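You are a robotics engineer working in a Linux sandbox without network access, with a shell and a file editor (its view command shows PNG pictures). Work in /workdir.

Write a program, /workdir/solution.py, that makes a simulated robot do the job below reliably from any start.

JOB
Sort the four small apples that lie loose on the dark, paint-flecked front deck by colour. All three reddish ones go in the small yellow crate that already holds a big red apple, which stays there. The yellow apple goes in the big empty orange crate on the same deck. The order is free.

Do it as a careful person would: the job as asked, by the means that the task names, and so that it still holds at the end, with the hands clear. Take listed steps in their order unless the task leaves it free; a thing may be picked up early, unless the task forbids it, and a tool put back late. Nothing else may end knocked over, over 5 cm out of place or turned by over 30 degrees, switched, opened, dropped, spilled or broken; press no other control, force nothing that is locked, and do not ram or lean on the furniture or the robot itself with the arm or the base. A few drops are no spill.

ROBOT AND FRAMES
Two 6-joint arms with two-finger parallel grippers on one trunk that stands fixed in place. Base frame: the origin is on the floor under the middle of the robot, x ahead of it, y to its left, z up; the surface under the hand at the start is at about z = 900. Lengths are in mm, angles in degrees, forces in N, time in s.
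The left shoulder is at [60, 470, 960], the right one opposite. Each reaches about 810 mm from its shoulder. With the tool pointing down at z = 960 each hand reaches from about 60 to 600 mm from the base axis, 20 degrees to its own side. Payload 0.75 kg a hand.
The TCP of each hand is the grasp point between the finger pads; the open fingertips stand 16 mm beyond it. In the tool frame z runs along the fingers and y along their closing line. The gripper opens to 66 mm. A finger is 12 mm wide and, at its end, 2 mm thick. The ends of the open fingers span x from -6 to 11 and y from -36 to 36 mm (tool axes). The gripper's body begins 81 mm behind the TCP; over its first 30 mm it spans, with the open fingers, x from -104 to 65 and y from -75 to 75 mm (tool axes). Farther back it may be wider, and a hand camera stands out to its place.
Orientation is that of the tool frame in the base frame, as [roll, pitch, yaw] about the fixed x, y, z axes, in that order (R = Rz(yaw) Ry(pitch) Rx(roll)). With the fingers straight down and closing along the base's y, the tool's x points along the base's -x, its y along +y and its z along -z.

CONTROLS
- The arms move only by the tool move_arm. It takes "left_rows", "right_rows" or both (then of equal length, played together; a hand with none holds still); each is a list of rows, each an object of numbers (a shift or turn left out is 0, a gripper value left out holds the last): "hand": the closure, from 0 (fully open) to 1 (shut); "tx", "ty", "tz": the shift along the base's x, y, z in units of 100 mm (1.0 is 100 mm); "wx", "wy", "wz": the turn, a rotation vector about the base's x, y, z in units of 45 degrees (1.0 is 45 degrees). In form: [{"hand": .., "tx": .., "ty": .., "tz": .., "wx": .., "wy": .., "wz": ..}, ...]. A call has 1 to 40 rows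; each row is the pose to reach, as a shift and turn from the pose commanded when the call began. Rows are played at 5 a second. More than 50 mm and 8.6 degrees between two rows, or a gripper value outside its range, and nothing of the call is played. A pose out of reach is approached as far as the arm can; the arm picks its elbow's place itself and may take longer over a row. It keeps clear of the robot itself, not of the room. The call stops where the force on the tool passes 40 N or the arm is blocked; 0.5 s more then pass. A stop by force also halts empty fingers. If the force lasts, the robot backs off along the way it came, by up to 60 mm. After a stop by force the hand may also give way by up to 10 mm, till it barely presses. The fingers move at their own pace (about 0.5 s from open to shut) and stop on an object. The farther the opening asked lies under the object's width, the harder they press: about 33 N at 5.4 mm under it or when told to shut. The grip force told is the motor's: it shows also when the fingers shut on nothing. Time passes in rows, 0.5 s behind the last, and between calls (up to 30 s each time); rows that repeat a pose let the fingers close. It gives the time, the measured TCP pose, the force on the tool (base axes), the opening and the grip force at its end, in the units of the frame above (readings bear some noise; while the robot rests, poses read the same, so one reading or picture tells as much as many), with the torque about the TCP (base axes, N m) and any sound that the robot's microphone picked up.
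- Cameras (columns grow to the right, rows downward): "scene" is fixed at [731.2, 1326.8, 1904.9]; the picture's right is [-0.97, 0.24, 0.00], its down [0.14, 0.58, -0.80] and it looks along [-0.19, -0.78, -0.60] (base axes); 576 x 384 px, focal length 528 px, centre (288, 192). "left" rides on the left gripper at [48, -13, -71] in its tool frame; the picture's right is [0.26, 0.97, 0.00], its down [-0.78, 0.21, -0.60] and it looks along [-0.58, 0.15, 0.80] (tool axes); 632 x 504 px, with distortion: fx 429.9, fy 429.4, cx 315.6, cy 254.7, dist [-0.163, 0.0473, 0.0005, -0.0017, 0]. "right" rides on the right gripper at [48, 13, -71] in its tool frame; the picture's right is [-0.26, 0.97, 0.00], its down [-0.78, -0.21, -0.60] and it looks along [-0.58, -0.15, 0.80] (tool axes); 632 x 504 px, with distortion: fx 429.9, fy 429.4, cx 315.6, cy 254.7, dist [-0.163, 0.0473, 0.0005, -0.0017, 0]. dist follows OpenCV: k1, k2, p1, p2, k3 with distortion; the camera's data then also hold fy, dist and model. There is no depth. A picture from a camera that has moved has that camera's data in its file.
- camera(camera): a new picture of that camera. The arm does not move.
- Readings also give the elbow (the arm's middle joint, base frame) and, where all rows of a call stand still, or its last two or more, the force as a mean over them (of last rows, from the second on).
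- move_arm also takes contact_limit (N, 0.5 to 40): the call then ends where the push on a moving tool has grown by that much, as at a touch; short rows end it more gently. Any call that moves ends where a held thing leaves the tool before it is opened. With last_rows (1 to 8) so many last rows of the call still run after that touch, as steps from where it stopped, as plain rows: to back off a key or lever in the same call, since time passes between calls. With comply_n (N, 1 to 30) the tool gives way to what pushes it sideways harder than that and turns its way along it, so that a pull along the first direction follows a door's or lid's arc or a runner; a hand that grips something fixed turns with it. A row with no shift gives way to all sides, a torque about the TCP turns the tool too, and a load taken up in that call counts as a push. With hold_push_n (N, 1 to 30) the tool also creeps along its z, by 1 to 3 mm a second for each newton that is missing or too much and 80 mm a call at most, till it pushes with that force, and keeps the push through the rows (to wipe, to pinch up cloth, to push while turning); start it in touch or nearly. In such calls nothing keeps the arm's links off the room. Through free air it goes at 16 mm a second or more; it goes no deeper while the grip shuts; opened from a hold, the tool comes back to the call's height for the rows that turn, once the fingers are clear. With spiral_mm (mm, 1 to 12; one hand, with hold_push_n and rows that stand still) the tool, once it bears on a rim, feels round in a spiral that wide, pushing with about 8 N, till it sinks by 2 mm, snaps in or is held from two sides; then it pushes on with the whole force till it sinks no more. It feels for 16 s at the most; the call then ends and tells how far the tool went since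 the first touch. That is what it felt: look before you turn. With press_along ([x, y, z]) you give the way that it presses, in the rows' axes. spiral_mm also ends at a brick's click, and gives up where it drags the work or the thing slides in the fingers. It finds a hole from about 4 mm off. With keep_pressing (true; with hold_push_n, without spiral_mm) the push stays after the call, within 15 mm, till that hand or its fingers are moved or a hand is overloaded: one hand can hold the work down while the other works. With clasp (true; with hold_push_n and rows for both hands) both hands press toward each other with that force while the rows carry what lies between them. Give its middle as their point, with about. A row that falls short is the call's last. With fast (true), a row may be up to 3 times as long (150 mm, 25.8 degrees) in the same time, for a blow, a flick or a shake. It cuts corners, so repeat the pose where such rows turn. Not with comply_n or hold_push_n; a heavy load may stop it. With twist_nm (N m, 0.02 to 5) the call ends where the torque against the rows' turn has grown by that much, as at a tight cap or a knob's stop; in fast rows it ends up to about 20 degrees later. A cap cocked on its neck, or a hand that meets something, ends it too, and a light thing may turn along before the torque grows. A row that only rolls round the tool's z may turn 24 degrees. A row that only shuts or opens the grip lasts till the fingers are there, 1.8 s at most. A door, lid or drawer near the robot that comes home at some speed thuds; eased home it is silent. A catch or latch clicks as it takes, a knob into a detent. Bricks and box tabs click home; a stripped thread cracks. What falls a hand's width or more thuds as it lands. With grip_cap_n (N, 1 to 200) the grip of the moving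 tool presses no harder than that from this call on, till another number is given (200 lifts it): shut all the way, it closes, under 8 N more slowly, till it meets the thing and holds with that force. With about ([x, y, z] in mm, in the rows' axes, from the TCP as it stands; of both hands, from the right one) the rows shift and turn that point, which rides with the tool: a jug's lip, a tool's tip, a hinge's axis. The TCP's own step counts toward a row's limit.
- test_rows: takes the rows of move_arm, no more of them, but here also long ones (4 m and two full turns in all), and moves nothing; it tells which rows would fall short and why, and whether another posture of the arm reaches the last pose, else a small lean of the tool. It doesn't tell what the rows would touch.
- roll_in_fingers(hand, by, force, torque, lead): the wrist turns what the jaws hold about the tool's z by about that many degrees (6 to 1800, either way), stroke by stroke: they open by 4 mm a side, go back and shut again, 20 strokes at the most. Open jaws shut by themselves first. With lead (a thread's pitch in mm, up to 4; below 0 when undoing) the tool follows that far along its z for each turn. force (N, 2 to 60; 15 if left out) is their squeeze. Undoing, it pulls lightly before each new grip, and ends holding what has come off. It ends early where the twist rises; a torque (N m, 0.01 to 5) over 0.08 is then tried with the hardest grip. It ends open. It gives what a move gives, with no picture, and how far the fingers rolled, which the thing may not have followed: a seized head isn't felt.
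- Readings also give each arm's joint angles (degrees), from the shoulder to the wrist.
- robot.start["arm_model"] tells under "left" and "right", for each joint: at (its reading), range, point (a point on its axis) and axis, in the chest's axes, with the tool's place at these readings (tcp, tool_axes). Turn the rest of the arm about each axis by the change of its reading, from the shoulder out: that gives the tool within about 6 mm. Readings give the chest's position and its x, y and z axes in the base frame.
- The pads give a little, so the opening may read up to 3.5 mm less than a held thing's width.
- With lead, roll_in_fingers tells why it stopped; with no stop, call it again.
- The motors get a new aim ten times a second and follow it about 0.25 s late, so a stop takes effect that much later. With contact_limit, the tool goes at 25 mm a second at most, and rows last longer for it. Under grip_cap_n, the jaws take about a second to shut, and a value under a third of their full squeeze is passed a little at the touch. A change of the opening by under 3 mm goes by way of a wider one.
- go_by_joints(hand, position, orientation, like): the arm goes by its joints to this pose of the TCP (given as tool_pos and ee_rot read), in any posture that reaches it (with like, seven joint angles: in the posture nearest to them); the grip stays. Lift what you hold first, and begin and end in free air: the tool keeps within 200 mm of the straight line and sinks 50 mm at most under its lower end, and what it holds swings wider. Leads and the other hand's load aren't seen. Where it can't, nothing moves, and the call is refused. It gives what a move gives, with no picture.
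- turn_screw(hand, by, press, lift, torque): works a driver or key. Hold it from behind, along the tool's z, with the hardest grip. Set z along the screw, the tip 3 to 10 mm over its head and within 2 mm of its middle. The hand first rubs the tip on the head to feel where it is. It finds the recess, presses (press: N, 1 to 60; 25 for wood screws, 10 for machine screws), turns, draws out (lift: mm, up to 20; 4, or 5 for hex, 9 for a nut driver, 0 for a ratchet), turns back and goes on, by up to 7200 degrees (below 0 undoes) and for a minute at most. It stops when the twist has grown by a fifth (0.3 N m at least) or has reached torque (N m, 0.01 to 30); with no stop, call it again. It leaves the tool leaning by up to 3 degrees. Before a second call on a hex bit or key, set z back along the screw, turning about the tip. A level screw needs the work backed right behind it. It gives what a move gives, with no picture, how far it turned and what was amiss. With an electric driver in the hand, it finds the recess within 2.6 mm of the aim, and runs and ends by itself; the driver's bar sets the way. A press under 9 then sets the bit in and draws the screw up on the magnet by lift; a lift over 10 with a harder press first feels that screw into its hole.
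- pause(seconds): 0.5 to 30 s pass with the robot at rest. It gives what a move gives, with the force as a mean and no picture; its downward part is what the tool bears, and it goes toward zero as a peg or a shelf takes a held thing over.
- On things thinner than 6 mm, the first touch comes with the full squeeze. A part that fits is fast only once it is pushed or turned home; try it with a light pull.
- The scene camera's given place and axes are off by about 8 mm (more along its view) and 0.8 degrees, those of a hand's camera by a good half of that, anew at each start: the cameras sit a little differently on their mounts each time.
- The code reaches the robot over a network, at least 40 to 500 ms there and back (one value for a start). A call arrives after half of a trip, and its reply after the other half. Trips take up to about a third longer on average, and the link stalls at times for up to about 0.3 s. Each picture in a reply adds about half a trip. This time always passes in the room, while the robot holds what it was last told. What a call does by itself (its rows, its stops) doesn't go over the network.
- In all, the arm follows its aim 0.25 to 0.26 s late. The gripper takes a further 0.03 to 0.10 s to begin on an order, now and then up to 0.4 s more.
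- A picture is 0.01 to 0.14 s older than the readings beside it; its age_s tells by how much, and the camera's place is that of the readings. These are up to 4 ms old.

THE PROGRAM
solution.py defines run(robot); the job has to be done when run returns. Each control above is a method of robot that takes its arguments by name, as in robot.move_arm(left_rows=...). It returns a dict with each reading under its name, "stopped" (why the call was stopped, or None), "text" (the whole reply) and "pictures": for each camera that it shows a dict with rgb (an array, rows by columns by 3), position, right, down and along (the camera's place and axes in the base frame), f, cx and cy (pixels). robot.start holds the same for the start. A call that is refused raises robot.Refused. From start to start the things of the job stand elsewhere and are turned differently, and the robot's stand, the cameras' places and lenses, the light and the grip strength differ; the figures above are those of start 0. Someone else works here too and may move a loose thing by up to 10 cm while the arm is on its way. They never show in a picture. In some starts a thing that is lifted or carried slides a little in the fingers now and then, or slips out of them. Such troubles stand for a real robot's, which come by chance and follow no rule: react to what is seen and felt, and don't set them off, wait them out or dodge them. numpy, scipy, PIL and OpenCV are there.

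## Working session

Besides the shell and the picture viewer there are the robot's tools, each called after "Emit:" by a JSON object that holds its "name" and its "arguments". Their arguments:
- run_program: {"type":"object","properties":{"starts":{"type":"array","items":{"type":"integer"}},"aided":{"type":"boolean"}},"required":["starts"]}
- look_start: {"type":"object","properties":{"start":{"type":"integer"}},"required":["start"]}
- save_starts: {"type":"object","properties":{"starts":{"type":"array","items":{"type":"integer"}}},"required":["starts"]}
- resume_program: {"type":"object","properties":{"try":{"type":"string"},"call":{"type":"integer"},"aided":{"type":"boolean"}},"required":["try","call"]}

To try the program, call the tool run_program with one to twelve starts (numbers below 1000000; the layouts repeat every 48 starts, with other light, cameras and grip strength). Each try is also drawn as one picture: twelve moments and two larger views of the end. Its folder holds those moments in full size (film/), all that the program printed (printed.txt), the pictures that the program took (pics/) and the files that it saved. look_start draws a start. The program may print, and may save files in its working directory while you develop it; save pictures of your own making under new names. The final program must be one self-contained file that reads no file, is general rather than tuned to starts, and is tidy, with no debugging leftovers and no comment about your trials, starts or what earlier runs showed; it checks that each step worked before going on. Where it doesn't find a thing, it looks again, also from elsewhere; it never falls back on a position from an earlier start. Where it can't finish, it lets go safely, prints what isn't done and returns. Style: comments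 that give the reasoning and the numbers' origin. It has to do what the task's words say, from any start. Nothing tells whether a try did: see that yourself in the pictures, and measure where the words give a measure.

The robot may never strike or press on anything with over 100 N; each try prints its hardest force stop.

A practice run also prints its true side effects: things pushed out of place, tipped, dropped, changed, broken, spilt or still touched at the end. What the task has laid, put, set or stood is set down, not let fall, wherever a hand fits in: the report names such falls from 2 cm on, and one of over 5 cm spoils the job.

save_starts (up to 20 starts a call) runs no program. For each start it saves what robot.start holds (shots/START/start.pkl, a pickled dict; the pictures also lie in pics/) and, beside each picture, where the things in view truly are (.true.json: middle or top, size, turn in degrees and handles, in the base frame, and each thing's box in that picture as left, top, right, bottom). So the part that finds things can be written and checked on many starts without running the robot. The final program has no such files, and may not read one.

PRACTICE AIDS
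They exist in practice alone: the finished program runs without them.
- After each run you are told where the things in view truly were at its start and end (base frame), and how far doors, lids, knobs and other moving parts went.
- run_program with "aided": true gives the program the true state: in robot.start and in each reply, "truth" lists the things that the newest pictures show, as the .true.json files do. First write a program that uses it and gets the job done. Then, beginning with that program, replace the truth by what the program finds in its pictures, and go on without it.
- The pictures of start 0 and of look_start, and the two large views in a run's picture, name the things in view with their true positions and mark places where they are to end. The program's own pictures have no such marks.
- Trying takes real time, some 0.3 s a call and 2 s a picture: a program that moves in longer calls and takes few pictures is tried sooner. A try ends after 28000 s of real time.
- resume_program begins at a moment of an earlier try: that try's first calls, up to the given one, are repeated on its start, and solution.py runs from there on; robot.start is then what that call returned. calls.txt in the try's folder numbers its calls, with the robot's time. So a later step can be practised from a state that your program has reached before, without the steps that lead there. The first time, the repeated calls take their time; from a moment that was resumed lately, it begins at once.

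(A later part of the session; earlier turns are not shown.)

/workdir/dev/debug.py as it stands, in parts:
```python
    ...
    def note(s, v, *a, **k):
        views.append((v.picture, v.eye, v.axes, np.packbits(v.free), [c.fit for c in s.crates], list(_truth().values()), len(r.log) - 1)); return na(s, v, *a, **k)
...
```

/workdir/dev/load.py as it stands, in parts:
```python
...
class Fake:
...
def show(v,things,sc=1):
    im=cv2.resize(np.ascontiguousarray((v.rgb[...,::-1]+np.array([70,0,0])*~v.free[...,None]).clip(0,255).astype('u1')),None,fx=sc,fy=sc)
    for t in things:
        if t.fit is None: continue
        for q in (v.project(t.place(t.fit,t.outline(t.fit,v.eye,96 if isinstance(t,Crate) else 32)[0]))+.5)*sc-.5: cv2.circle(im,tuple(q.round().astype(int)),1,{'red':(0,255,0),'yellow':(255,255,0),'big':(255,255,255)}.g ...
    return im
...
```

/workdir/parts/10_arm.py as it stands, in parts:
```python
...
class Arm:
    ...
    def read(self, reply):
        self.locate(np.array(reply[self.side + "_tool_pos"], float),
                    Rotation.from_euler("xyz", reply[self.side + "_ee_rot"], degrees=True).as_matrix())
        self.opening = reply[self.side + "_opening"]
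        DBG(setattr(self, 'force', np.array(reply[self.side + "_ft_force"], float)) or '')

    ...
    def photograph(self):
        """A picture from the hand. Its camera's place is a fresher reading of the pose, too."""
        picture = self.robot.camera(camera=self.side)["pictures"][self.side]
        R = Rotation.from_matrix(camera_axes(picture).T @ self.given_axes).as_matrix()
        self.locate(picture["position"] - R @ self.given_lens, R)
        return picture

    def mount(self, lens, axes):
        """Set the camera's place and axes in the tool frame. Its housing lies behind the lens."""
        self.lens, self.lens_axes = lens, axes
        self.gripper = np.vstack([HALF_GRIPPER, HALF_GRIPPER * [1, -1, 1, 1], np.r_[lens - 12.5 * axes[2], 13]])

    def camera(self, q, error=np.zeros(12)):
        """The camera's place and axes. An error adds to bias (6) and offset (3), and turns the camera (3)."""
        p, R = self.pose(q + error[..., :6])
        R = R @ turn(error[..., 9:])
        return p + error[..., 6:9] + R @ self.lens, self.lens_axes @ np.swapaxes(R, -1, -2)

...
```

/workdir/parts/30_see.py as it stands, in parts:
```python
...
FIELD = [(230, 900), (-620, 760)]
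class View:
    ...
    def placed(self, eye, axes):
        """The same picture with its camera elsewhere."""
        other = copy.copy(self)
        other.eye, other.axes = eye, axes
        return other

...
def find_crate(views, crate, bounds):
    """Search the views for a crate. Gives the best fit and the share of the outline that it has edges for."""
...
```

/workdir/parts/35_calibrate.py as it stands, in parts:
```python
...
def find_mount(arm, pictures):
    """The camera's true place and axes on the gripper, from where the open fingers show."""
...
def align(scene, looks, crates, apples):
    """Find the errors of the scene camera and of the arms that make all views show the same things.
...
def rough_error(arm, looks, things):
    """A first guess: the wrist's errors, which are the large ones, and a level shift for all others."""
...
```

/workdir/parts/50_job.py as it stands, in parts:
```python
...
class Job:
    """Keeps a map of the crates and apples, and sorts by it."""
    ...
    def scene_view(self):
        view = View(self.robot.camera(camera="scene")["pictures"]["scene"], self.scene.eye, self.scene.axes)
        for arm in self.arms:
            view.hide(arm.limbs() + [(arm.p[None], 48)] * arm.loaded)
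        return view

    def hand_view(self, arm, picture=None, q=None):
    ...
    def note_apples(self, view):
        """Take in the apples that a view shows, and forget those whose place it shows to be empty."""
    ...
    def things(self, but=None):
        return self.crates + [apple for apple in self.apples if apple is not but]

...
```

```bash
cd /workdir && cat parts/50_job.py
```

```text
# ---------------------------------------------------------------------------------------------
# The job
# ---------------------------------------------------------------------------------------------

COUNTS = {"red": 3, "yellow": 1, "big": 1}
SNUG = 32.6  # from this girth on, an apple may go between the open fingers only where it is narrowest
WIDE, JAMMED = 61.5, 65.2  # the least openings on such an apple, and on one that jams
PARKED = [0, -18, 84, 0, 114]  # in front of its own shoulder and high up, a hand is clear of everything


class Job:
    """Keeps a map of the crates and apples, and sorts by it."""

    def __init__(self, robot):
        self.robot = robot
        self.setbacks = (Setback, robot.Refused)
        self.arms = [Arm(robot, "left"), Arm(robot, "right")]
        small, big = Crate("yellow", 0.48, 345, 245, 85.7), Crate("orange", 0.275, 490, 345, 101.5)
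        self.crates = [small, big]
        self.home = {"red": small, "big": small, "yellow": big}
        self.apples = []
        self.deck = []  # places that are known to be on the deck
        self.mirages = []  # places where the scene camera showed an apple and a closer look none
        self.scene = View(robot.start["pictures"]["scene"])

    # Getting about

    def nearest_arm(self, point):
        return min(self.arms, key=lambda arm: norm(arm.shoulder[:2] - point[:2]))

    def level(self, *points):
        """The height that clears all that a hand passes over between the points."""
        way = np.linspace(points[0], points[-1], 12)
        rims = [crate.rim for crate in self.crates if crate.fit is None or crate.outside(way).min() < 170]
        return max([DECK + 70] + rims) + 20

    def go(self, arm, q):
        """Go to the joint angles or to above them. One arm works at a time."""
        for other in self.arms:
            if other is not arm:
                self.park(other)
        arm.travel(q, self.level(arm.p, arm.pose(q)[0]))

    def park(self, arm):
        q = np.r_[PARKED, arm.goal[5]]
        if norm(arm.goal - q) > 5:
            arm.travel(q, self.level(arm.p, arm.pose(q)[0]))

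    # Looking

    def scene_view(self):
        view = View(self.robot.camera(camera="scene")["pictures"]["scene"], self.scene.eye, self.scene.axes)
        for arm in self.arms:
            view.hide(arm.limbs() + [(arm.p[None], 48)] * arm.loaded)
        return view

    def hand_view(self, arm, picture=None, q=None):
        if picture is None:
            picture, q = arm.photograph(), arm.q
        p, R = arm.pose(q)
        view = View(picture, *arm.camera(q))
        view.from_hand = True
        view.hide([(p + finger @ R.T, 3) for finger in arm.fingers()] + [(p[None], 42)] * arm.loaded)
        return view

    def look_at(self, arm, point, distance=280, slant=20):
        self.go(arm, plan_look(arm, point, distance, self.level(point), slant))
        view = self.hand_view(arm)
        return view, self.observe(view)

    def viewpoints(self):
        """Places to look at in a search: the crates, then the deck by about a picture's width."""
        points = [crate.place(crate.fit, np.array([[share * crate.half[0], 0, DECK + 30]]))[0]
                  for crate in self.crates if crate.fit is not None for share in (0, -0.5, 0.5)]
        return points + [np.array([x, y, DECK + 30]) for y in (-350, -170, 10, 190, 370, 550) for x in (390, 620)]

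    def find_crates(self):
        for crate in self.crates:
            fit, share = find_crate([self.scene], crate, [*FIELD, (0, 200)])
            points = self.viewpoints()
            while share < 0.35:
                if not points:
                    raise Setback(f"the {crate.colour} crate is nowhere to be seen")
                point = points.pop(int(np.argmin([norm(p[:2] - fit[:2]) for p in points])))
                arm = self.nearest_arm(point)
                self.go(arm, plan_look(arm, point, 380, self.level(point) + 50, 45))
                fit, share = find_crate([self.hand_view(arm)], crate, [*FIELD, (0, 200)])
            crate.fit = fit

    def survey(self, arm, crate):
        """Pictures of the crate and its loose apples, from wrist postures that tell the joints' errors apart."""
        middle = np.r_[crate.fit[:2], DECK + 50]
        loose = np.median([a.centre for a in self.astray() if self.home[a.colour] is crate] or [middle - 150 * X], 0)
        near, far = sorted((middle, loose), key=lambda point: norm(point - arm.shoulder))
        shots = []
        for point, wrist in ((near, (0, 100)), (middle, (-45, 55)), (far, (0, 30)), (middle, (45, 55))):
            self.go(arm, plan_look(arm, point, 2.2 * crate.half[0], self.level(point) + 15, 40, wrist))
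            shots.append((arm.photograph(), arm.q))
        arm.mount(*find_mount(arm, [picture for picture, _ in shots]))
        return shots

    def calibrate(self):
        """Find the crates, let each hand look at its part of the work, and bring all views to agree."""
        for arm in self.arms:
            self.park(arm)
        self.scene, self.apples = self.scene_view(), []
        self.find_crates()
        self.note_apples(self.scene)
        shots = {arm: self.survey(arm, crate)
                 for arm, crate in zip(self.arms[::-1], sorted(self.crates, key=lambda crate: crate.fit[1]))}
        before = np.array([crate.fit for crate in self.crates])
        self.observe(self.scene_view())
        if np.abs(before - [crate.fit for crate in self.crates]).max() > 5:
            raise Setback("a crate was moved while the hands were looking")
        looks = {arm: [(self.hand_view(arm, picture, q), q) for picture, q in shots[arm]] for arm in shots}
        self.scene, errors = align(self.scene, looks, self.crates, self.apples)
        DBG('calib', *errors.values(), [c.fit for c in self.crates], crates=self.crates)
        for arm, error in errors.items():
            arm.correct(error)
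            for picture, q in shots[arm]:
                self.note_apples(self.hand_view(arm, picture, q + error[:6]))
        self.deck = [crate.fit[:2] for crate in self.crates]

    def observe(self, *views):
        """Bring the map up to date. Gives the apples that the last view shows."""
        for crate in self.crates:
            share = settle(views, crate, (6, 3), [1, 1, 0.3])
            if share < 0.7:
                fit, better = find_crate(views, crate, crate.fit[:, None] + np.outer([130, 130, 45], [-1, 1]))
                if better > max(share + 0.12, 0.3):
                    DBG('crate moved', crate.colour, fit - crate.fit, share * 100, better * 100)
                    self.shift_crate(crate, fit)
        return [self.note_apples(view) for view in views][-1]

    def shift_crate(self, crate, fit):
        """A crate that was moved has taken its apples along."""
        for apple in self.apples:
            if apple.crate is crate:
                local = (apple.fit - crate.fit) * [1, 1, 0] @ about(Z, crate.fit[2])
                apple.fit, apple.doubt = np.r_[crate.place(fit, local[None])[0, :2], apple.radius], 15.0
        crate.fit = fit

    def note_apples(self, view):
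        """Take in the apples that a view shows, and forget those whose place it shows to be empty."""
        found = find_apples(view, self.crates)
        old, new = list(self.apples), []
        for apple in found:
            same = min(old, key=lambda other: norm(other.centre - apple.centre), default=None)
            if same and norm(same.centre - apple.centre) < 40:
                old.remove(same)
                apple.inherit(same)
                new.append(apple)
            elif view.from_hand or all(norm(apple.centre - place) > 10 for place in self.mirages):
                new.append(apple)
        for apple in old:
            in_sight, fruit, cold = np.ravel(skin_evidence(view, apple, apple.fit[None], self.crates))
            # An apple may have much the same tint as the crate that it lies in.
            if in_sight < 0.5 or fruit > (0.05 if apple.crate else 0.2) and cold < 0.5:
                apple.doubt += 5 * (view.from_hand and in_sight >= 0.5)
                new.append(apple)
        # One too many of a colour: those astray will get a close look, a doubtful one at home is dropped.
        new.sort(key=lambda apple: apple.doubt * (apple.crate is self.home[apple.colour]))
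        self.apples = [apple for number, apple in enumerate(new)
                       if sum(other.colour == apple.colour for other in new[:number]) < COUNTS[apple.colour]
                       or apple.crate is not self.home[apple.colour] or apple.doubt < 8]
        return found

    def search(self):
        """Look about with the hands till one of the missing apples turns up."""
        missing = len(self.missing())
        for point in self.viewpoints():
            with contextlib.suppress(*self.setbacks):
                self.look_at(self.nearest_arm(point), point, 320, 40)
            if len(self.missing()) < missing:
                return

    def things(self, but=None):
        return self.crates + [apple for apple in self.apples if apple is not but]

    def astray(self):
        return [a for a in self.apples if a.colour != "big" and a.crate is not self.home[a.colour]]

    def missing(self):
        return list((Counter(COUNTS) - Counter(apple.colour for apple in self.apples)).elements())

    def known_at(self, place, within):
        """The small apple that the map has at about this place."""
        near = [a for a in self.astray() if norm(a.centre - place) < within]
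        if not near:
            raise Setback("the apple isn't where it was")
        return min(near, key=lambda apple: norm(apple.centre - place))

    # Handling

    def inspect(self, arm, apple):
        """Look at an apple from straight above. Gives it as seen from there, and that view."""
        view, found = self.look_at(arm, apple.centre, 190, 4)
        for seen in found:
            if norm(seen.centre - apple.centre) < 40:
                if seen.colour != apple.colour or seen not in self.astray():
                    raise Setback("a closer look doesn't show the same apple")
                return seen, view
        if apple.tries > 1 or apple not in self.apples:
            self.apples = [other for other in self.apples if other is not apple]
            self.mirages.append(apple.centre)
        raise Setback("the apple isn't where it was")

    def transfer(self, apple):
        """Take an apple to its crate or, where no hand reaches both, to the deck between the arms."""
        crate = self.home[apple.colour]
        arms = sorted(self.arms, key=lambda arm: arm is not self.nearest_arm(crate.fit))
        arms = [arm for arm in arms if norm(apple.centre - arm.shoulder) < REACH]
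        apple.tries += 1
        if not arms:
            raise Setback(f"no hand reaches the {apple.colour} apple")
        arm = arms[-1] if apple.tries % 3 == 0 else arms[0]
        apple, view = self.inspect(arm, apple)

        more = sum(other.colour == apple.colour for other in self.astray()) - 1
        snug = apple.girth > SNUG - (not more)
        narrow = narrowest(view, apple) if snug else None
        things = self.things(but=apple)
        attitudes, costs = plan_grasps(arm, apple, things, narrow)
        # A tight grasp waits for a second try, since taking its neighbours may make room.
        if costs[0] >= (45 if apple.tries == 1 else UNFIT):
            raise Setback(f"the {arm.side} hand has no room to grasp the {apple.colour} apple")
        goal, more = (crate, more) if arm is self.nearest_arm(crate.fit) else (self.halfway(apple), 0)
        release, in_hand, cost = plan_release(arm, goal.floor(), things, apple.girth, snug, more, attitudes[:, 2], costs)
        if cost >= UNFIT:
            raise Setback(f"the {arm.side} hand has no room to set the {apple.colour} apple down")
        attitudes, costs = plan_grasps(arm, apple, things, narrow, in_hand[2], release[1][2])
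        DBG('plan', arm.side, apple.colour, apple.fit, apple.girth, 'snug', snug, 'slant', angle(view.eye - apple.centre, Z), 'cost', cost, costs[0], 'q', arm.joints(apple.centre, attitudes[0]).round(), apple=apple, narrow=narrowest(view, apple))
        apple = self.pick(arm, apple, attitudes[0], in_hand)
        self.carry(arm, apple, goal, more)

    def halfway(self, apple):
        """A free patch of deck near both arms. The deck is convex, so it lies all between places on it."""
        self.deck.append(apple.fit[:2])
        shares = np.random.default_rng(0).dirichlet(np.full(len(self.deck), 0.5), 3000)
        points = np.c_[shares @ self.deck, np.full(len(shares), DECK + 30)]
        room = np.min([crate.outside(points) for crate in self.crates]
                      + [other.distance(points) for other in self.apples if other is not apple], axis=0)
        far = np.max([norm(points - arm.shoulder, axis=1) for arm in self.arms], axis=0)
        return Patch(points[np.argmax(np.minimum(room, 90) - 0.3 * far)])

    def pick(self, arm, apple, R, in_hand):
        """Close in along the fingers, aiming anew from each picture, and grip. Gives the apple as last seen."""
        def short_by(ahead, above=0):
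            return arm.joints(apple.centre - R @ [PAD, 0, ahead] + above * way_out(R), R)

        def room():
            return grasp_clearance(arm, apple.centre - R @ in_hand, R, apple, self.things())

        planned = room()
        self.go(arm, short_by(STANDOFF + 25))
        self.observe(self.scene_view(), self.hand_view(arm))
        apple = self.known_at(apple.centre, 15)
        if room() < min(planned - 8, 0):
            raise Setback("something has come into the way of the grasp")
        for ahead in (STANDOFF, 36):
            arm.move(short_by(ahead), step=12)
            view = self.hand_view(arm)
            view.mark_fruit(self.crates)
            settle([view], apple, (10, 5, 3), [10, 10, 3], self.crates)
            (edged,), (bare,) = rim_evidence(view, apple, apple.fit[None], self.crates, 2.5)
            DBG('  seen', (apple.centre - arm.p) @ arm.R, apple.radius, edged * 100, bare * 100, 'room', planned, 'off', arm.p - arm.pose(arm.goal)[0])
            if edged < max(0.35, 1.5 * bare):
                apple.doubt = 20.0
                raise Setback("the apple isn't in front of the fingers")
        try:
            # The last stretch is downward: then fingers that rub on the apple can't push it away.
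            arm.move(short_by(in_hand[2], 25), step=7)
            arm.touch_down(short_by(in_hand[2]), step=7)
            arm.grip(0)
            DBG('  grip', arm.opening, (apple.centre - arm.p) @ arm.R - in_hand, arm.force)
            if not 45 < arm.opening < JAMMED:
                apple.radii = [SNUG + 1] * 20 if arm.opening > WIDE else apple.radii
                raise Setback(f"the fingers don't hold the apple well: they are {arm.opening:.1f} mm apart")
        except self.setbacks:
            apple.doubt = 20.0
            self.let_go(arm, self.things(but=apple), apple.ground)
            raise
        arm.loaded = True
        self.apples.remove(apple)
        self.deck.append(apple.fit[:2])
        DBG('  held', arm.photograph() and '', held=apple.centre, crate=self.home[apple.colour])
        return apple

    def carry(self, arm, apple, goal, more):
        """Put the held apple down at the goal or, if that keeps failing, back where it lay."""
        up, snug = arm.R[2], arm.opening > WIDE
        in_hand = (apple.centre - arm.p) @ arm.R * [1, 0, 1]  # the fingers have centred it between them
        for place in [goal] * 4 + [apple.crate or Patch(apple.centre)] * 3:
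            try:
                self.lower(arm, apple, place, snug, more * (place is goal), up, in_hand)
                break
            except self.setbacks as setback:
                print(setback)
                DBG('SETBACK', setback, arm.p, arm.force, arm.opening)
                arm.grip(0)
                if arm.opening < EMPTY:
                    self.look_for_fallen(arm, apple)
                    raise Setback(f"the {apple.colour} apple slipped out of the fingers") from setback
        things = self.things()
        apple.fit = np.r_[(arm.p + arm.R @ in_hand)[:2], apple.girth]
        apple.crate, apple.doubt = place if place in self.crates else None, 10.0
        self.apples.append(apple)
        self.let_go(arm, things, apple.ground)
        self.look_at(arm, np.r_[(apple.fit + (apple.crate or apple).fit)[:2] / 2, apple.centre[2]])

    def lower(self, arm, apple, place, snug, more, up, in_hand):
        """Carry the apple over the place, see that it is still free, and lower the apple onto it."""
        (p, R), _, cost = plan_release(arm, place.floor(), self.things(), apple.girth, snug, more, up[None], 0, in_hand)
        if cost >= UNFIT:
            raise Setback(f"the {arm.side} hand has no room to set the {apple.colour} apple down")
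        q, spot = arm.joints(p, R), p + R @ in_hand

        def room():
            return release_clearance(arm, p, R, in_hand, apple.girth, self.things(), DECK)

        planned = room()
        arm.move(arm.lifted(arm.goal, 30), step=10)
        self.go(arm, q)
        self.observe(self.scene_view(), self.hand_view(arm))
        DBG('  put', cost, 'gap', planned, room(), 'spot', spot, 'tip', angle(R[2], up), 'lean', angle(R[2], -Z), 'q', q.round(), lever(q), arm.opening)
        if room() < min(planned - 4, 5) or any((c.outside(spot) < 0) != (c is place) for c in self.crates):
            raise Setback("the place for the apple isn't as it was")
        arm.move(arm.lifted(q, 20), step=15)
        DBG('  hover', arm.p - arm.pose(arm.goal)[0])
        arm.touch_down(arm.lifted(q, -1), step=5)
        DBG('  down', arm.photograph() and '', arm.p - p, arm.force, arm.opening, held=arm.p + arm.R @ in_hand, crate=self.home[apple.colour])
        if arm.opening < EMPTY:
            raise Setback("the fingers are empty")

    def let_go(self, arm, things, ground):
        """Open and slide the fingers off the apple; one that jams between them is twisted loose."""
        down, width = arm.goal, arm.opening
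        for twist in (0, 25, 45, 65):
            if twist:
                arm.grip(0)
                arm.move(arm.lifted(down, -2), step=6)
            arm.grip(OPEN)
            arm.loaded = False
            if twist:
                turned = max((down + np.eye(6)[5] * spin for spin in (twist, -twist)),
                             key=lambda q: clearance(arm, *arm.pose(q), things, ground) - strain(arm, q))
                arm.move(arm.lifted(turned, -6), step=3)
            out = 40 * way_out(arm.R)
            p, R = arm.pose(arm.lifted(arm.goal, out[2]))
            arm.move(arm.joints(p + out * [1, 1, 0], R), step=8)
            if width < WIDE:
                return
            # Only an apple that has come along keeps the fingers from closing this little.
            arm.grip(WIDE - 4)
            DBG('  loose?', arm.opening)
            if arm.opening < WIDE - 1:
                arm.grip(OPEN)
                return
        raise Setback("the apple is jammed between the fingers")

    def look_for_fallen(self, arm, apple):
        below = np.r_[arm.p[:2], DECK + 30]
        arm.loaded = False
        arm.move(arm.above(arm.goal, self.level(arm.p)))
        arm.grip(OPEN)
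        self.robot.pause(seconds=3)  # it may still be rolling
        self.look_at(arm, below)
        crate = np.r_[self.home[apple.colour].fit[:2], DECK + 30]
        self.look_at(self.nearest_arm(crate), crate)

    # The whole job

    def next_apple(self):
        """The yellow one first, so that the arms change over once; the widest last, when the deck is clear."""
        self.observe(self.scene_view())
        DBG('map', *[f"{a.colour[0]}{'' if a.crate is None else '@' + a.crate.colour[0]}{a.fit.round()}±{a.doubt:.0f}" for a in self.apples])
        return min((apple for apple in self.astray() if apple.tries < 6), default=None,
                   key=lambda apple: (apple.tries, apple.colour != "yellow", apple.girth))

    def run(self):
        searches = 3
        for _ in range(30):
            try:
                if not self.deck:
                    self.calibrate()
                apple = self.next_apple()
                if apple is None:
                    # With the hands out of the way, the scene camera checks once more.
                    for arm in self.arms:
                        self.park(arm)
                    apple = self.next_apple()
                if searches and ("big" in self.missing() or self.missing() and apple is None):
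                    searches -= 1
                    self.search()
                elif apple:
                    self.transfer(apple)
                else:
                    break
            except self.setbacks as setback:
                print(setback)
                DBG('SETBACK', setback, [(a.p, a.force) for a in self.arms])
        for arm in self.arms:
            with contextlib.suppress(*self.setbacks):
                self.park(arm)
        undone = ([f"a {a.colour} apple isn't in the {self.home[a.colour].colour} crate" for a in self.astray()]
                  + [f"a {colour} apple wasn't found" for colour in self.missing()])
        print("Not done: " + "; ".join(undone) + "." if undone else "All four apples are sorted.")


def run(robot):
    Job(robot).run()
```

```bash
cd /workdir && ls dev runs && cat dev/logger.py dev/debug.py dev/load.py dev/truecal.py dev/sub.py
```

```text
dev:
aligntest.py
base.py
bundle.py
colour.py
coltest.py
debug.py
design.py
dettest.py
e1.py
e2.py
e3.py
e4.py
e5.py
e6.py
fingerfit.py
gripfit.py
heldtest.py
hull.npy
hull.py
infos.py
joints.py
kin.py
lag.py
load.py
logger.py
models.py
mount.pkl
moved.py
parts_v1
plantest.py
posefit.py
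scenetest.py
shape.py
sub.py
truecal.py
util.py

runs:
002_start0
003_start0
003_start1
003_start5
003_start6
004_start0
004_start2
004_start5
005_start2
006_start2
006_start5
007_start2
008_start2
009_start1
009_start11
009_start13
009_start15
009_start19
009_start4
009_start6
009_start9
010_start13
010_start4
011_start0
011_start10
011_start12
011_start14
011_start16
011_start17
011_start18
011_start19
011_start3
011_start5
011_start7
011_start8


import pickle as _pk, time as _time
np.set_printoptions(suppress=True, precision=1, linewidth=200)
class Logged:
    def __init__(s, r): s._r = r; s.start = r.start; s.Refused = r.Refused; s.log = [('start', {}, r.start)]
    def __getattr__(s, n):
        def f(**k):
            o = getattr(s._r, n)(**k); s.log.append((n, k, o)); return o
        return f
    def save(s): _pk.dump(s.log, open('log.pkl', 'wb'))


_run = run
_state = {}
def _truth():
    T = {}
    for n, k, o in _state['r'].log:
        for t in o.get('truth') or []: T[t['size'][0]] = t
    return T
def DBG(*a, apple=None, narrow=None, held=None, crate=None, note=None, ev=None, crates=None):
    if note is not None: note.ev = ev; return
    if a == ('',): return
    a = list(a); T = _truth()
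    if T and crates: a += ['TRUE'] + [np.r_[T[c.half[0] * 2]['centre'][:2] - c.fit[:2], (T[c.half[0] * 2]['yaw'] - c.fit[2] + 90) % 180 - 90] for c in crates if c.half[0] * 2 in T]
    if T and apple is not None:
        t = min(T.values(), key=lambda t: norm(t['centre'] - apple.centre)); a += ['TRUE', t['size'][0], t['centre'] - apple.centre, 'narrow@%.0f' % ((np.degrees(np.arctan2(narrow[1], narrow[0])) - t['yaw']) % 180)]
    if T and held is not None:
        t = min([t for t in T.values() if t['size'][0] < 70], key=lambda t: norm(t['centre'] - held)); c = T[crate.half[0] * 2]
        yaw = crate.fit[2] + (c['yaw'] - crate.fit[2] + 90) % 180 - 90
        a += ['RELERR', about(Z, crate.fit[2] - yaw) @ (t['centre'] - np.r_[c['centre'][:2], 0]) + np.r_[crate.fit[:2], 0] - held, 'tilt', t['tilt']]
    print('#%d' % (len(_state['r'].log) - 1), *['%.1f' % x if isinstance(x, float) else x for x in a], file=_state['f'], flush=True)
def run(robot):
    r = _state['r'] = Logged(robot); _state['f'] = open('dbg.txt', 'w'); views = []; na = Job.note_apples
    def note(s, v, *a, **k):
        views.append((v.picture, v.eye, v.axes, np.packbits(v.free), [c.fit for c in s.crates], list(_truth().values()), len(r.log) - 1)); return na(s, v, *a, **k)
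    Job.note_apples = note; vi = View.__init__
    def init(s, p, *a): vi(s, p, *a); s.picture = p
    View.__init__ = init; t0 = _time.time()
    try: _run(r)
    finally:
        _pk.dump((r.log, views), open('log.pkl', 'wb')); Job.note_apples = na; View.__init__ = vi; DBG('real time', _time.time() - t0)
import sys,glob,time;sys.path.insert(0,'/workdir/dev')
import util
from util import pics,grid,shot,pickle,json
for _f in sorted(glob.glob('/workdir/parts/*.py')): exec(compile(open(_f).read(),_f,'exec'))
np.set_printoptions(suppress=True,precision=1,linewidth=200)
def DBG(*a,note=None,ev=None,**k):
    if note is not None:note.ev=ev
class Fake:
    Refused=KeyError
    def __init__(s,start): s.start=start
def from_truth(T):
    C={'yellow':Crate('yellow',.48,345,245,85.7),'orange':Crate('orange',.275,490,345,101.5)};A=[]
    for t in T:
        if 'crate' in t['name']: C['yellow' if 'yellow' in t['name'] else 'orange'].fit=np.array([*t['centre'][:2],t['yaw']],float)
    for t in T:
        if 'apple' in t['name']:
            c=np.array(t['centre']);a=Apple([c[0],c[1],np.mean(t['size'])/2],next((k for k in C.values() if k.fit is not None and k.outside(c)<0),None));a.hues=[.6 if t['size'][0]==58 else .2];a.t=t;A.append(a)
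    return C,sorted(A,key=lambda a:a.fit[1])
def show(v,things,sc=1):
    im=cv2.resize(np.ascontiguousarray((v.rgb[...,::-1]+np.array([70,0,0])*~v.free[...,None]).clip(0,255).astype('u1')),None,fx=sc,fy=sc)
    for t in things:
        if t.fit is None: continue
        for q in (v.project(t.place(t.fit,t.outline(t.fit,v.eye,96 if isinstance(t,Crate) else 32)[0]))+.5)*sc-.5: cv2.circle(im,tuple(q.round().astype(int)),1,{'red':(0,255,0),'yellow':(255,255,0),'big':(255,255,255)}.get(t.colour,(255,0,255)),-1)
    return im
def views_of(run):
    log,vs=pickle.load(open(f'/workdir/runs/{run}/log.pkl','rb'));out=[]
    for pic,eye,axes,free,fits,T,n in vs:
        v=View(pic,eye,axes);v.free=np.unpackbits(free)[:v.free.size].reshape(v.free.shape)>0
        C=[Crate('yellow',.48,345,245,85.7),Crate('orange',.275,490,345,101.5)]
        for c,f in zip(C,fits):c.fit=f
        v.C=C;v.T=T;v.n=n;v.is_scene=v.free.shape[0]==384;v.from_hand=not v.is_scene;out.append(v)
    return log,out
exec(open('/workdir/dev/load.py').read())
def hand_shots(run):
    log=pickle.load(open(f'/workdir/runs/{run}/log.pkl','rb'))[0];job=Job(Fake(log[0][2]));A={a.side:a for a in job.arms};S={'left':[],'right':[]};T={}
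    for i,(n,k,o) in enumerate(log):
        for t in o.get('truth') or []:T[t['size'][0]]=t
        if 'left_opening' in o:last=o
        if n=='camera' and k['camera']!='scene':
            a=A[k['camera']];a.robot.camera=lambda camera,o=o:o;pic=a.photograph();S[a.side].append(dict(i=i,pic=pic,p=a.p,R=a.R,q=a.q,op=last[a.side+'_opening'],T=list(T.values()),age=pic.get('age_s')))
    for h,a in A.items():
        a.mount(*find_mount(a,[s['pic'] for s in S[h][:4]]))
        for s in S[h]:
            a.opening=s['op'];a.loaded=s['op']<65;s['v']=job.hand_view(a,s['pic'],s['q'])
            C,s['A']=from_truth(s['T']);s['C']=list(C.values())
    return job,A,S,log
def online(run):
    l=[l for l in open(f'/workdir/runs/{run}/dbg.txt') if ' calib ' in l][-1].split('[')
    return dict(right=np.array(l[1].split(']')[0].split(),float),left=np.array(l[2].split(']')[0].split(),float))
if __name__=='__main__':
  for run in sys.argv[1:]:
    job,A,S,log=hand_shots(run)
    for h,e0 in online(run).items():
        e=e0.copy();SS=S[h][:40];a=A[h]
        V=lambda s,e:s['v'].placed(*a.camera(s['q'],e))
        for s in SS:
            v=V(s,e);v.mark_fruit(s['C']);s['rays']=[]
            for b in s['A']:
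                if b.crate or b.t['centre'][2]>940 or norm(b.centre-s['p'])<25:continue
                true=np.array(b.t['centre'],float)+Z*{58:0,60:3,61:3,66:0}[b.t['size'][0]];b.fit[2]+=1.5
                if skin_evidence(v,b,b.fit[None],s['C'])[0][0]<.8:continue
                settle([v],b,(18,12,8,4,3),[20,20,3],s['C'])
                if rim_evidence(v,b,b.fit[None],s['C'],2)[0][0]>.7:s['rays'].append((v.axes@unit(b.centre-v.eye),true,int(b.t['size'][0])))
        def ray(s,e,r):v=V(s,e);d=r[1]-v.eye;u=r[0]@v.axes;return d-u*(d@u)
        for reach in(20,10,4,3):
            F=[(s,c,edges(V(s,e),c,reach)) for s in SS for c in s['C']];F=[f for f in F if len(f[2][0])>4]
            e=least_squares(lambda e:np.concatenate([.5*misfit(V(s,e),c,c.fit,f,reach/2) for s,c,f in F]+[e/ARM_DOUBT]+[ray(s,e,r)/2 for s in SS for r in s['rays']]),e,ftol=1e-4).x
        print(run,h,'\n online',e0,'\n true  ',e,'mount',a.lens-a.given_lens,turn_between(a.given_axes.T,a.lens_axes.T))
        for s in SS:
            m=[np.abs(f[3]) for ss,c,f in F if ss is s];m=np.concatenate(m) if m else np.zeros(1);ex=''
            if s['op']<65 and s['op']>40:
                t=min([t for t in s['T'] if t['size'][0]<70],key=lambda t:norm(t['centre']-s['p']));p,R=a.pose(s['q']+e[:6]);ex='in hand %s'%((t['centre']-p-e[6:9])@R)
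            print('  ',s['i'],s['q'].round().astype(int),'edges',len(m),'%.1f'%m.mean(),[(r[2],'%.1f'%norm(ray(s,e,r))) for r in s['rays']],ex,'tcp err',a.pose(s['q']+e[:6])[0]+e[6:9]-a.pose(s['q']+e0[:6])[0]-e0[6:9])
def sub(f,pairs):
    s=open(f).read()
    for a,b in pairs:
        assert s.count(a)==1,(f,a,s.count(a))
        s=s.replace(a,b)
    open(f,'w').write(s)
def between(f,a,b,new):
    s=open(f).read();assert s.count(a)==1,(a,s.count(a));i=s.index(a);j=s.index(b,i+1)
    open(f,'w').write(s[:i]+new+s[j:])
```

```bash
cd /workdir && for d in runs/010* runs/011*; do echo $d; grep -E '^.*(align|calib)' $d/dbg.txt; done; cat runs/011_start19/dbg.txt | cut -c1-260
```

```text
runs/010_start13
#35 align 0y:38/42 0o:38/38 1y:37/37 1o:7/7 2y:24/25 2o:3/4 3y:17/18 4y:16/16 5y:41/44 5o:6/6 6y:8/8 6o:10/10 7y:7/7 7o:10/10 8y:4/4 8o:10/10
#35 calib [ 0.4  0.2  0.1 -3.3  1.4  1.5  1.2  1.7  1.5 -0.2 -0.   0. ] [ 0.7 -0.2  0.1 -3.8 -2.7 -5.8 -4.1  2.4  1.9  0.1 -0.1 -0.1] [array([ 675.9, -113.7,   55.1]), array([639.3, 387.5, 168.7])] TRUE [-0.9  7.7  0.9] [-5.3  5.5  0.3]
runs/010_start4
#33 align 0y:41/48 0o:34/35 1y:26/26 1o:7/7 2y:18/21 3y:19/20 4y:21/21 5o:10/10 6o:7/7 7y:6/6 7o:7/7 8o:8/8
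#33 calib [-0.4  0.1 -0.1  1.   1.4  2.2  1.7 -1.3  1.2 -0.1 -0.6  0. ] [-1.3 -0.1  0.1  3.7 -1.7 -0.3 -3.2  1.6 -0.4 -0.5 -0.1 -0. ] [array([ 721.9, -198.7,   54.9]), array([662.4, 356.1,  70.4])] TRUE [0.1 0.7 0.1] [ 0.6 -0.1  0.6]
runs/011_start0
#35 align 0y:48/48 0o:47/48 1y:35/35 2y:30/30 3y:33/33 3o:7/8 4y:25/27 5o:30/31 6y:24/24 6o:37/38 7y:30/30 7o:9/9 8y:17/17 8o:31/31
#35 calib [-0.1 -0.1  0.  -0.3  0.8  0.7  0.8 -1.   2.4 -0.1 -0.3  0. ] [ 0.5 -0.   0.  -1.6  0.2 -1.   0.7  1.7  3.4  0.1 -0.6 -0. ] [array([ 685.2, -171.3,   90. ]), array([557.2, 407.1, 127.3])] TRUE [-0.2  1.3  0. ] [-0.2 -0.1 -0.3]
runs/011_start10
#34 align 0y:47/48 0o:48/48 1y:9/9 2y:37/39 2o:8/8 3y:28/29 3o:4/4 4y:27/28 5o:29/29 6y:12/14 6o:27/28 7y:31/31 7o:9/9 8y:12/13 8o:37/37
#34 calib [-0.1 -0.2  0.3  0.1 -0.3  0.6 -0.6 -1.2  0.8 -0.3  0.5  0. ] [ 0.1 -0.1  0.   0.2  0.8  1.   2.2 -1.5  1.5 -0.1 -0.4  0. ] [array([ 645.3, -175. ,   90.4]), array([601.4, 374. , 108.1])] TRUE [-1.3  1.  -0.4] [ 0.6 -0.  -0.1]
runs/011_start12
#36 align 0y:48/48 0o:33/47 1y:8/9 2y:37/38 3y:32/33 4y:31/33 5o:14/31 6y:13/13 6o:12/23 7y:28/28 7o:11/12 8y:15/15 8o:28/36
#36 calib [-0.1 -0.  -0.3 -0.8  1.1 -2.5  2.4 -1.6 -0.3 -0.4 -0.1 -0.1] [-2.1  0.2 -0.7  7.2 -2.  -3.3 -7.1  0.4  2.1 -1.5 -0.1 -0.1] [array([ 674. , -286.4,   76.6]), array([469.7, 367. , 172.2])] TRUE [-2.   5.4  0.4] [ 2.3 -2.  -0.2]
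runs/011_start14
#33 align 0y:44/48 0o:30/30 1y:10/10 2y:25/25 3y:29/31 4y:34/38 5o:31/34 6y:14/14 6o:36/37 7y:35/35 7o:10/10 8y:17/17 8o:36/37
#33 calib [-1.2  0.  -0.3  3.7  1.6  1.1  3.6 -0.7  1.1 -0.5  0.2  0. ] [-1.1 -0.3 -0.5  3.4 -2.6 -1.7 -4.6 -0.4 -4.8 -0.4 -0.2 -0. ] [array([ 653.8, -167.6,   89.6]), array([542.1, 407.5, 160.2])] TRUE [-2.8 -2.4  0.4] [-5.1 -2.5 -0.2]
runs/011_start16
#33 align 0y:40/48 0o:33/34 1y:22/23 2y:31/32 3y:34/35 4y:30/31 5o:26/26 6o:32/33 7y:28/31 7o:12/13 8o:34/34
#33 calib [ 0.3 -0.1  0.2 -1.5 -1.  -2.  -2.4 -0.7  1.5  0.2 -0.  -0. ] [-0.6  0.1  0.3  1.6  1.1  0.9  3.1  0.3  3.9  0.  -0.1  0. ] [array([ 624.2, -271.7,   90.1]), array([582.3, 398.3, 177.6])] TRUE [-1.2  1.7 -0.1] [ 2.7 -0.3  0.4]
runs/011_start17
#34 align 0y:47/48 0o:45/48 1y:11/13 2y:39/40 2o:6/6 3y:27/28 4y:22/27 5y:6/9 5o:19/32 6y:12/15 6o:20/26 7y:35/35 7o:10/10 8y:16/16 8o:32/33
#34 calib [-0.2 -0.1  0.4  0.3  1.3 -0.3  3.3  0.8  2.5  0.1  0.1 -0. ] [-1.2  0.2 -0.4  3.  -0.5 -1.5 -4.2 -0.   5.4 -0.3  0.5 -0. ] [array([ 622.4, -152.2,   80.1]), array([498.5, 369.1, 197.2])] TRUE [ 1.6 -0.8 -0.1] [ 2.5 -3.1 -0.2]
runs/011_start18
#33 align 0y:42/43 0o:35/47 1y:11/11 2y:27/30 2o:10/10 3y:28/29 3o:4/4 4y:30/31 5y:21/22 5o:30/32 6y:22/22 6o:29/29 7o:5/22 8y:22/22 8o:41/41
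#33 calib [-1.2  0.  -0.1  4.7  1.4  0.3  4.6 -3.7  2.5 -0.3 -0.2  0. ] [-1.7  0.7 -1.7  5.4 -1.4  1.  -7.9  1.  -3.6 -0.7 -0.3  0. ] [array([ 601.3, -140.6,   90.1]), array([624.3, 324.4, 174.3])] TRUE [-1.3 -2.4 -0.1] [ 1.7 -4.4 -0.3]
runs/011_start19
#35 align 0y:48/48 0o:48/48 1y:21/22 2y:27/28 2o:4/5 3y:27/30 4y:12/25 4o:8/8 5y:8/11 5o:5/14 6y:8/12 6o:24/25 7y:12/12 7o:24/25 8y:9/9 8o:19/22
#35 calib [ 1.3 -0.7 -0.5  0.2 -0.2  2.2 -2.4 -2.3  0.1 -0.6 -0.4  0.1] [-0.   0.  -0.4 -1.6  2.2  1.2  7.6  2.7 -2.1  0.   0.2  0. ] [array([639.4, -17.6,  49.1]), array([518.4, 486.2, 170.3])] TRUE [-5.4 -2.4 -0.1] [-0.4 -3.2 -0.3]
runs/011_start3
#37 align 0y:36/48 0o:48/48 1y:15/15 2y:28/29 2o:8/9 3y:30/32 4y:28/30 5y:28/28 5o:34/35 6y:21/21 6o:40/41 7y:23/23 7o:43/43 8y:26/26 8o:44/44
#37 calib [ 0.1 -0.1  0.2 -0.7 -0.7 -0.1  0.4  0.4  2.1  0.1 -0.1 -0. ] [-0.1 -0.1  0.1  0.1 -1.1  2.9 -2.8  0.5  2.3 -0.6 -0.1  0.1] [array([ 663.9, -170.5,   89.9]), array([626.4, 315.2,   3.3])] TRUE [-2.9  0.5  0.1] [-2.4 -0.2 -0.3]
runs/011_start5
#35 align 0y:38/39 0o:36/38 1y:14/15 2y:34/35 2o:10/10 3y:34/35 3o:3/4 4y:35/35 5o:30/30 6y:13/13 6o:41/42 7y:19/22 7o:4/4 8y:13/16 8o:32/34
#35 calib [-0.5 -0.3  0.4  2.2 -0.6 -3.6  0.2 -1.7  1.  -0.2 -0.1 -0.1] [ 0.6  0.1 -0.5 -1.5  0.8  1.2 -0.2  1.6 -0.  -0.1 -0.3  0. ] [array([ 646.2, -219.8,   28. ]), array([620.5, 348.5, 135.6])] TRUE [-0.2 -2.2  0. ] [ 1.5 -1.5  0.4]
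runs/011_start7
#31 align 0y:38/48 0o:29/29 1y:15/15 2y:41/41 2o:9/9 3y:33/34 4y:27/28 5y:35/38 5o:33/33 6y:17/17 6o:38/39 7y:15/15 7o:35/37 8y:15/15 8o:31/32
#31 calib [ 0.1 -0.1  0.3 -1.1 -1.1 -0.7 -1.   1.2  2.1 -0.3 -0.2 -0. ] [ 0.1 -0.1 -0.2 -1.  -1.9  0.1 -2.1  0.9  1.8  0.1  0.2  0. ] [array([ 604.2, -162.3,   89.9]), array([617.2, 304.6, 169.9])] TRUE [-4.2  1.3  0.1] [-5.2  0.4  0.1]
runs/011_start8
#36 align 0y:45/48 0o:45/47 1y:16/17 2y:35/35 3y:35/36 4y:27/27 5o:24/36 6y:10/10 6o:28/33 7y:35/35 7o:1/7 8y:14/14 8o:32/39
#36 calib [ 0.2 -0.2 -0.1 -1.7 -1.  -1.8 -1.4 -1.2 -0.4  0.1  0.1 -0. ] [ 1.3  0.5 -0.7 -5.2 -1.1  2.3 -1.3  7.8  5.8  0.   0.1  0.1] [array([ 637.3, -226. ,   89.8]), array([573.2, 391.2,  21.4])] TRUE [-4.3  6.   0.2] [-2.2  2.8  0.6]
#35 align 0y:48/48 0o:48/48 1y:21/22 2y:27/28 2o:4/5 3y:27/30 4y:12/25 4o:8/8 5y:8/11 5o:5/14 6y:8/12 6o:24/25 7y:12/12 7o:24/25 8y:9/9 8o:19/22
#35 calib [ 1.3 -0.7 -0.5  0.2 -0.2  2.2 -2.4 -2.3  0.1 -0.6 -0.4  0.1] [-0.   0.  -0.4 -1.6  2.2  1.2  7.6  2.7 -2.1  0.   0.2  0. ] [array([639.4, -17.6,  49.1]), array([518.4, 486.2, 170.3])] TRUE [-5.4 -2.4 -0.1] [-0.4 -3.2 -0.3]
#36 map r[370. -64.  34.]±4 r[ 348. -186.   33.]±4 r[344.  59.  31.]±5 y[366. 150.  30.]±6 b@y[ 602. -115.   42.]±5
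#39 plan left yellow [366.8 150.3  29.1] 29.7 snug False slant 1.4 cost 0.0 0.3 q [-47.  19.  89.   0.  71.  10.] TRUE 58.0 [-3.8  1.7  0.8] narrow@91
#44   seen [ 3.  -1.3 57.8] 28.8 100.0 0.0 room 15.4 off [-0.1 -0.3 -0.2]
#46   seen [ 2.4 -1.  37. ] 28.8 100.0 0.0 room 15.4 off [-0.3  0.8  1. ]
#49   grip 55.5 [-0.3  0.4 -0.5] [ 3.8 -3.3 10. ]
#50   held  RELERR [3.4 3.9 1.1] tilt 3
#55   put 0.0 gap 23.1 23.1 spot [599.2 516.4 933.8] tip 0.0 lean 0.1 q [ 5. 39. 54.  0. 86. -1.] 205.0 55.5
#56   hover [-0.5  1.7 -3.4]
#58   down  [-0.4  1.6  1.7] [3.6 0.7 5. ] 55.5 RELERR [0.1 6.9 0.6] tilt 3
#64 map r[370. -64.  34.]±4 r[ 348. -186.   33.]±4 r[344.  60.  31.]±5 y@o[598. 523.  29.]±4 b@y[ 602. -115.   42.]±5
#68 plan right red [329.7  58.3  32.6] 31.0 snug False slant 4.1 cost 13.9 4.2 q [63. 41. 54. -0. 69.  2.] TRUE 60.0 [10.3 -4.3 -0.3] narrow@88
#74   seen [ 3.3  1.3 57.6] 33.7 100.0 0.0 room 24.2 off [ 0.4 -0.7 -0. ]
#76   seen [ 2.   0.4 35.6] 34.0 100.0 0.0 room 24.2 off [ 0.4 -1.3 -0.5]
#79   grip 54.7 [-1.  -0.2 -1.9] [ 4.1  8.1 -0.7]
#80   held  RELERR [ 12.7 -11.2  -0.6] tilt 1
#85   put 17.0 gap 5.5 5.5 spot [651.7  -3.3 943.8] tip 43.0 lean 58.2 q [ 40.  58.  36. -13.  29.   0.] 114.8 54.3
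#86   hover [-1.3 -0.6 -3.5]
#88   down  [ 0.3 -0.4  4.2] [11.5 10.7  8.8] 54.3 RELERR [  7.6 -18.8 -12. ] tilt 43
#95 map r[ 348. -186.   33.]±4 r[373. -68.  34.]±4 b@y[ 601. -118.   43.]±4 y@o[598. 523.  29.]±4 r@y[636. -32.  32.]±5
#98 plan right red [ 339.3 -180.2   33.5] 31.7 snug False slant 3.7 cost 13.5 4.0 q [46. 13. 98. -0. 69. -0.] TRUE 61.0 [ 4.7 -5.8 -1.2] narrow@51
#103   seen [ 2.4  1.3 57.4] 34.0 100.0 0.0 room 22.4 off [ 0.3 -1.3 -0.4]
#105   seen [ 4.2  1.1 36.6] 34.2 96.9 0.0 room 22.4 off [1.2 0.  0.8]
#108   grip 54.7 [ 0.3  0.1 -0.5] [-4.1 -4.7  3.1]
#109   held  RELERR [ 7.4 -6.3 -1.8] tilt 0
#114   put 12.5 gap 7.1 7.1 spot [590.1  22.5 943.5] tip 49.6 lean 49.7 q [  41.   52.   41.   12.   37. -104.] 140.6 54.7
#115   hover [-0.7 -2.6 -2.5]
#117   down  [ 0.1 -3.   4.1] [-13.6 -12.7   4.4] 54.7 RELERR [ 16.4 -15.   -6.6] tilt 51
#124 map r[373. -68.  34.]±4 b@y[ 601. -118.   43.]±4 y@o[598. 523.  29.]±4 r@y[580.  -2.  33.]±4 r@y[636. -32.  32.]±5
#127 plan right red [361.5 -60.6  33.1] 33.8 snug True slant 4.1 cost 39.0 0.5 q [ 60.  29.  75. -18.  71.  79.] TRUE 66.0 [ 5.5 -6.4  1.2] narrow@65
#132   seen [ 4.6  0.6 58.7] 33.7 87.5 12.5 room 20.2 off [-2.2 -0.   0.5]
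#134   seen [ 1.  -0.7 38.1] 34.1 83.4 16.6 room 20.2 off [-2.3  0.5  1.9]
#137   grip 62.7 [ 0.2 -0.5  1.5] [ 4.2 10.1 13.1]
#138   held  RELERR [10.8 -4.3  0.3] tilt 4
#143   put 29.7 gap 3.2 3.2 spot [525.5 -68.4 950.9] tip 3.1 lean 19.2 q [ 38.  48.  37.   9.  79. -18.] 158.1 60.4
#144   hover [ 0.6 -1.9 -1.9]
#146   down  [-0.1 -1.3 -0.3] [4.1 2.9 6.6] 60.4 RELERR [ 12.6 -14.6   4.4] tilt 10
#152 map r@y[528. -69.  34.]±4 b@y[ 601. -118.   43.]±4 y@o[598. 523.  29.]±4 r@y[580.  -2.  33.]±4 r@y[636. -32.  32.]±5
#155 map r@y[528. -69.  34.]±4 b@y[ 601. -118.   43.]±4 y@o[598. 523.  29.]±4 r@y[636. -32.  32.]±5 r@y[589. -14.  33.]±7
#155 real time 953.3
```

```bash
cd /workdir && cat > dev/caltest.py <<'EOF'
exec(open('/workdir/dev/load.py').read())
import os
def DBG(*a,note=None,ev=None,**k):
    if note is not None:note.ev=ev
    elif a and a[0] in('align','try'):print('  ',*a)
def setup(run):
    log=pickle.load(open(f'/workdir/runs/{run}/log.pkl','rb'))[0];job=Job(Fake(log[0][2]));A={a.side:a for a in job.arms};S={'left':[],'right':[]};T={};scenes=[]
    for i,(n,k,o) in enumerate(log):
        for t in o.get('truth') or []:T[t['size'][0]]=t
        if n=='camera' and k['camera']!='scene':
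            a=A[k['camera']];a.robot.camera=lambda camera,o=o:o;pic=a.photograph();S[a.side].append((pic,a.q))
        elif n=='camera':
            job.robot.camera=lambda camera,o=o:o;scenes.append(job.scene_view())
            if len(scenes)==2:break
        else:
            for a in job.arms:a.read(o)
    job.scene=scenes[0];job.scenes=scenes
    for c in job.crates:c.fit=find_crate([job.scene],c,[*FIELD,(0,200)])[0]
    job.note_apples(job.scene)
    looks={}
    for h in('right','left'):
        a=A[h];a.mount(*find_mount(a,[p for p,q in S[h]]));looks[a]=[(job.hand_view(a,p,q),q) for p,q in S[h]]
    return job,looks,list(T.values())
def draw(job,looks,scene,errors,things,f='g.png'):
    ims=[show(v.placed(*a.camera(q,errors[a])),things) for a in looks for v,q in looks[a]]
    s=np.zeros_like(ims[0]);s[:384,:576]=show(scene,things)
    cv2.imwrite(f,np.vstack([np.hstack(r) for r in(ims[:3],ims[3:6],ims[6:]+[s])]))
if __name__=='__main__':
  for run in sys.argv[1:]:
    job,looks,T=setup(run);print(run)
    for a in looks:print(a.side,[q.round() for v,q in looks[a]],rough_error(a,looks[a],job.things()))
    t=time.time();scene,errors=align(job.scene,looks,job.crates,job.apples);print(time.time()-t,*errors.values())
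    draw(job,looks,scene,errors,job.things())
EOF
python dev/caltest.py 011_start19; python dev/truecal.py 011_start19 | grep -A2 start19
```

```text
011_start19
right [array([ 66.,   8.,  53.,   1., 101.,  98.]), array([  55.,    8.,   73.,  -40.,   56., -130.]), array([ 42.,  -3.,  92.,   2.,  30., 134.]), array([ 21.,  11.,  71.,  41.,  56., 110.])] [  0.    0.    0.    0.4  -2.3   2.4 -29.  -13.7   0.    0.    0.    0. ]
left [array([ -57.,  -17.,   58.,   -2.,  101., -135.]), array([  51.,  -68.,  127.,  -50.,   73., -116.]), array([  29.,  -73.,  140.,  -38.,   51., -125.]), array([-32., -65., 130.,  37.,  59., 157.])] [ 0.   0.   0.  -2.7  2.2  2.8 -8.3 -4.   0.   0.   0.   0. ]
   align 0y:48/48 0o:47/48 1y:22/22 2y:27/27 2o:4/5 3y:29/29 4y:10/26 4o:6/8 5y:8/11 5o:5/14 6y:8/12 6o:24/25 7y:12/12 7o:24/25 8y:9/9 8o:20/22
18.511459589004517 [ 1.  -0.7 -0.9  0.6 -0.1  1.9 -2.3 -2.5 -1.5 -0.2 -0.6  0. ] [ 0.   0.1 -0.4 -1.5  2.2  1.3  7.1  3.  -2.2 -0.   0.2  0. ]
011_start19 right 
 online [ 1.3 -0.7 -0.5  0.2 -0.2  2.2 -2.4 -2.3  0.1 -0.6 -0.4  0.1] 
 true   [-0.1 -0.8  0.3  1.3 -0.4  1.1 -1.  -2.1 -0.7 -0.2  0.1  0. ] mount [ 3.3  0.1 -3.5] [ 0.1  0.1 -0.1]
--
011_start19 left 
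 online [-0.   0.  -0.4 -1.6  2.2  1.2  7.6  2.7 -2.1  0.   0.2  0. ] 
 true   [-0.2 -0.2 -0.2 -1.6  2.2  1.4  6.7  3.2 -3.2 -0.3  0.4  0. ] mount [ 1.5 -1.1 -3.1] [-0.1  0.1 -0.4]
```

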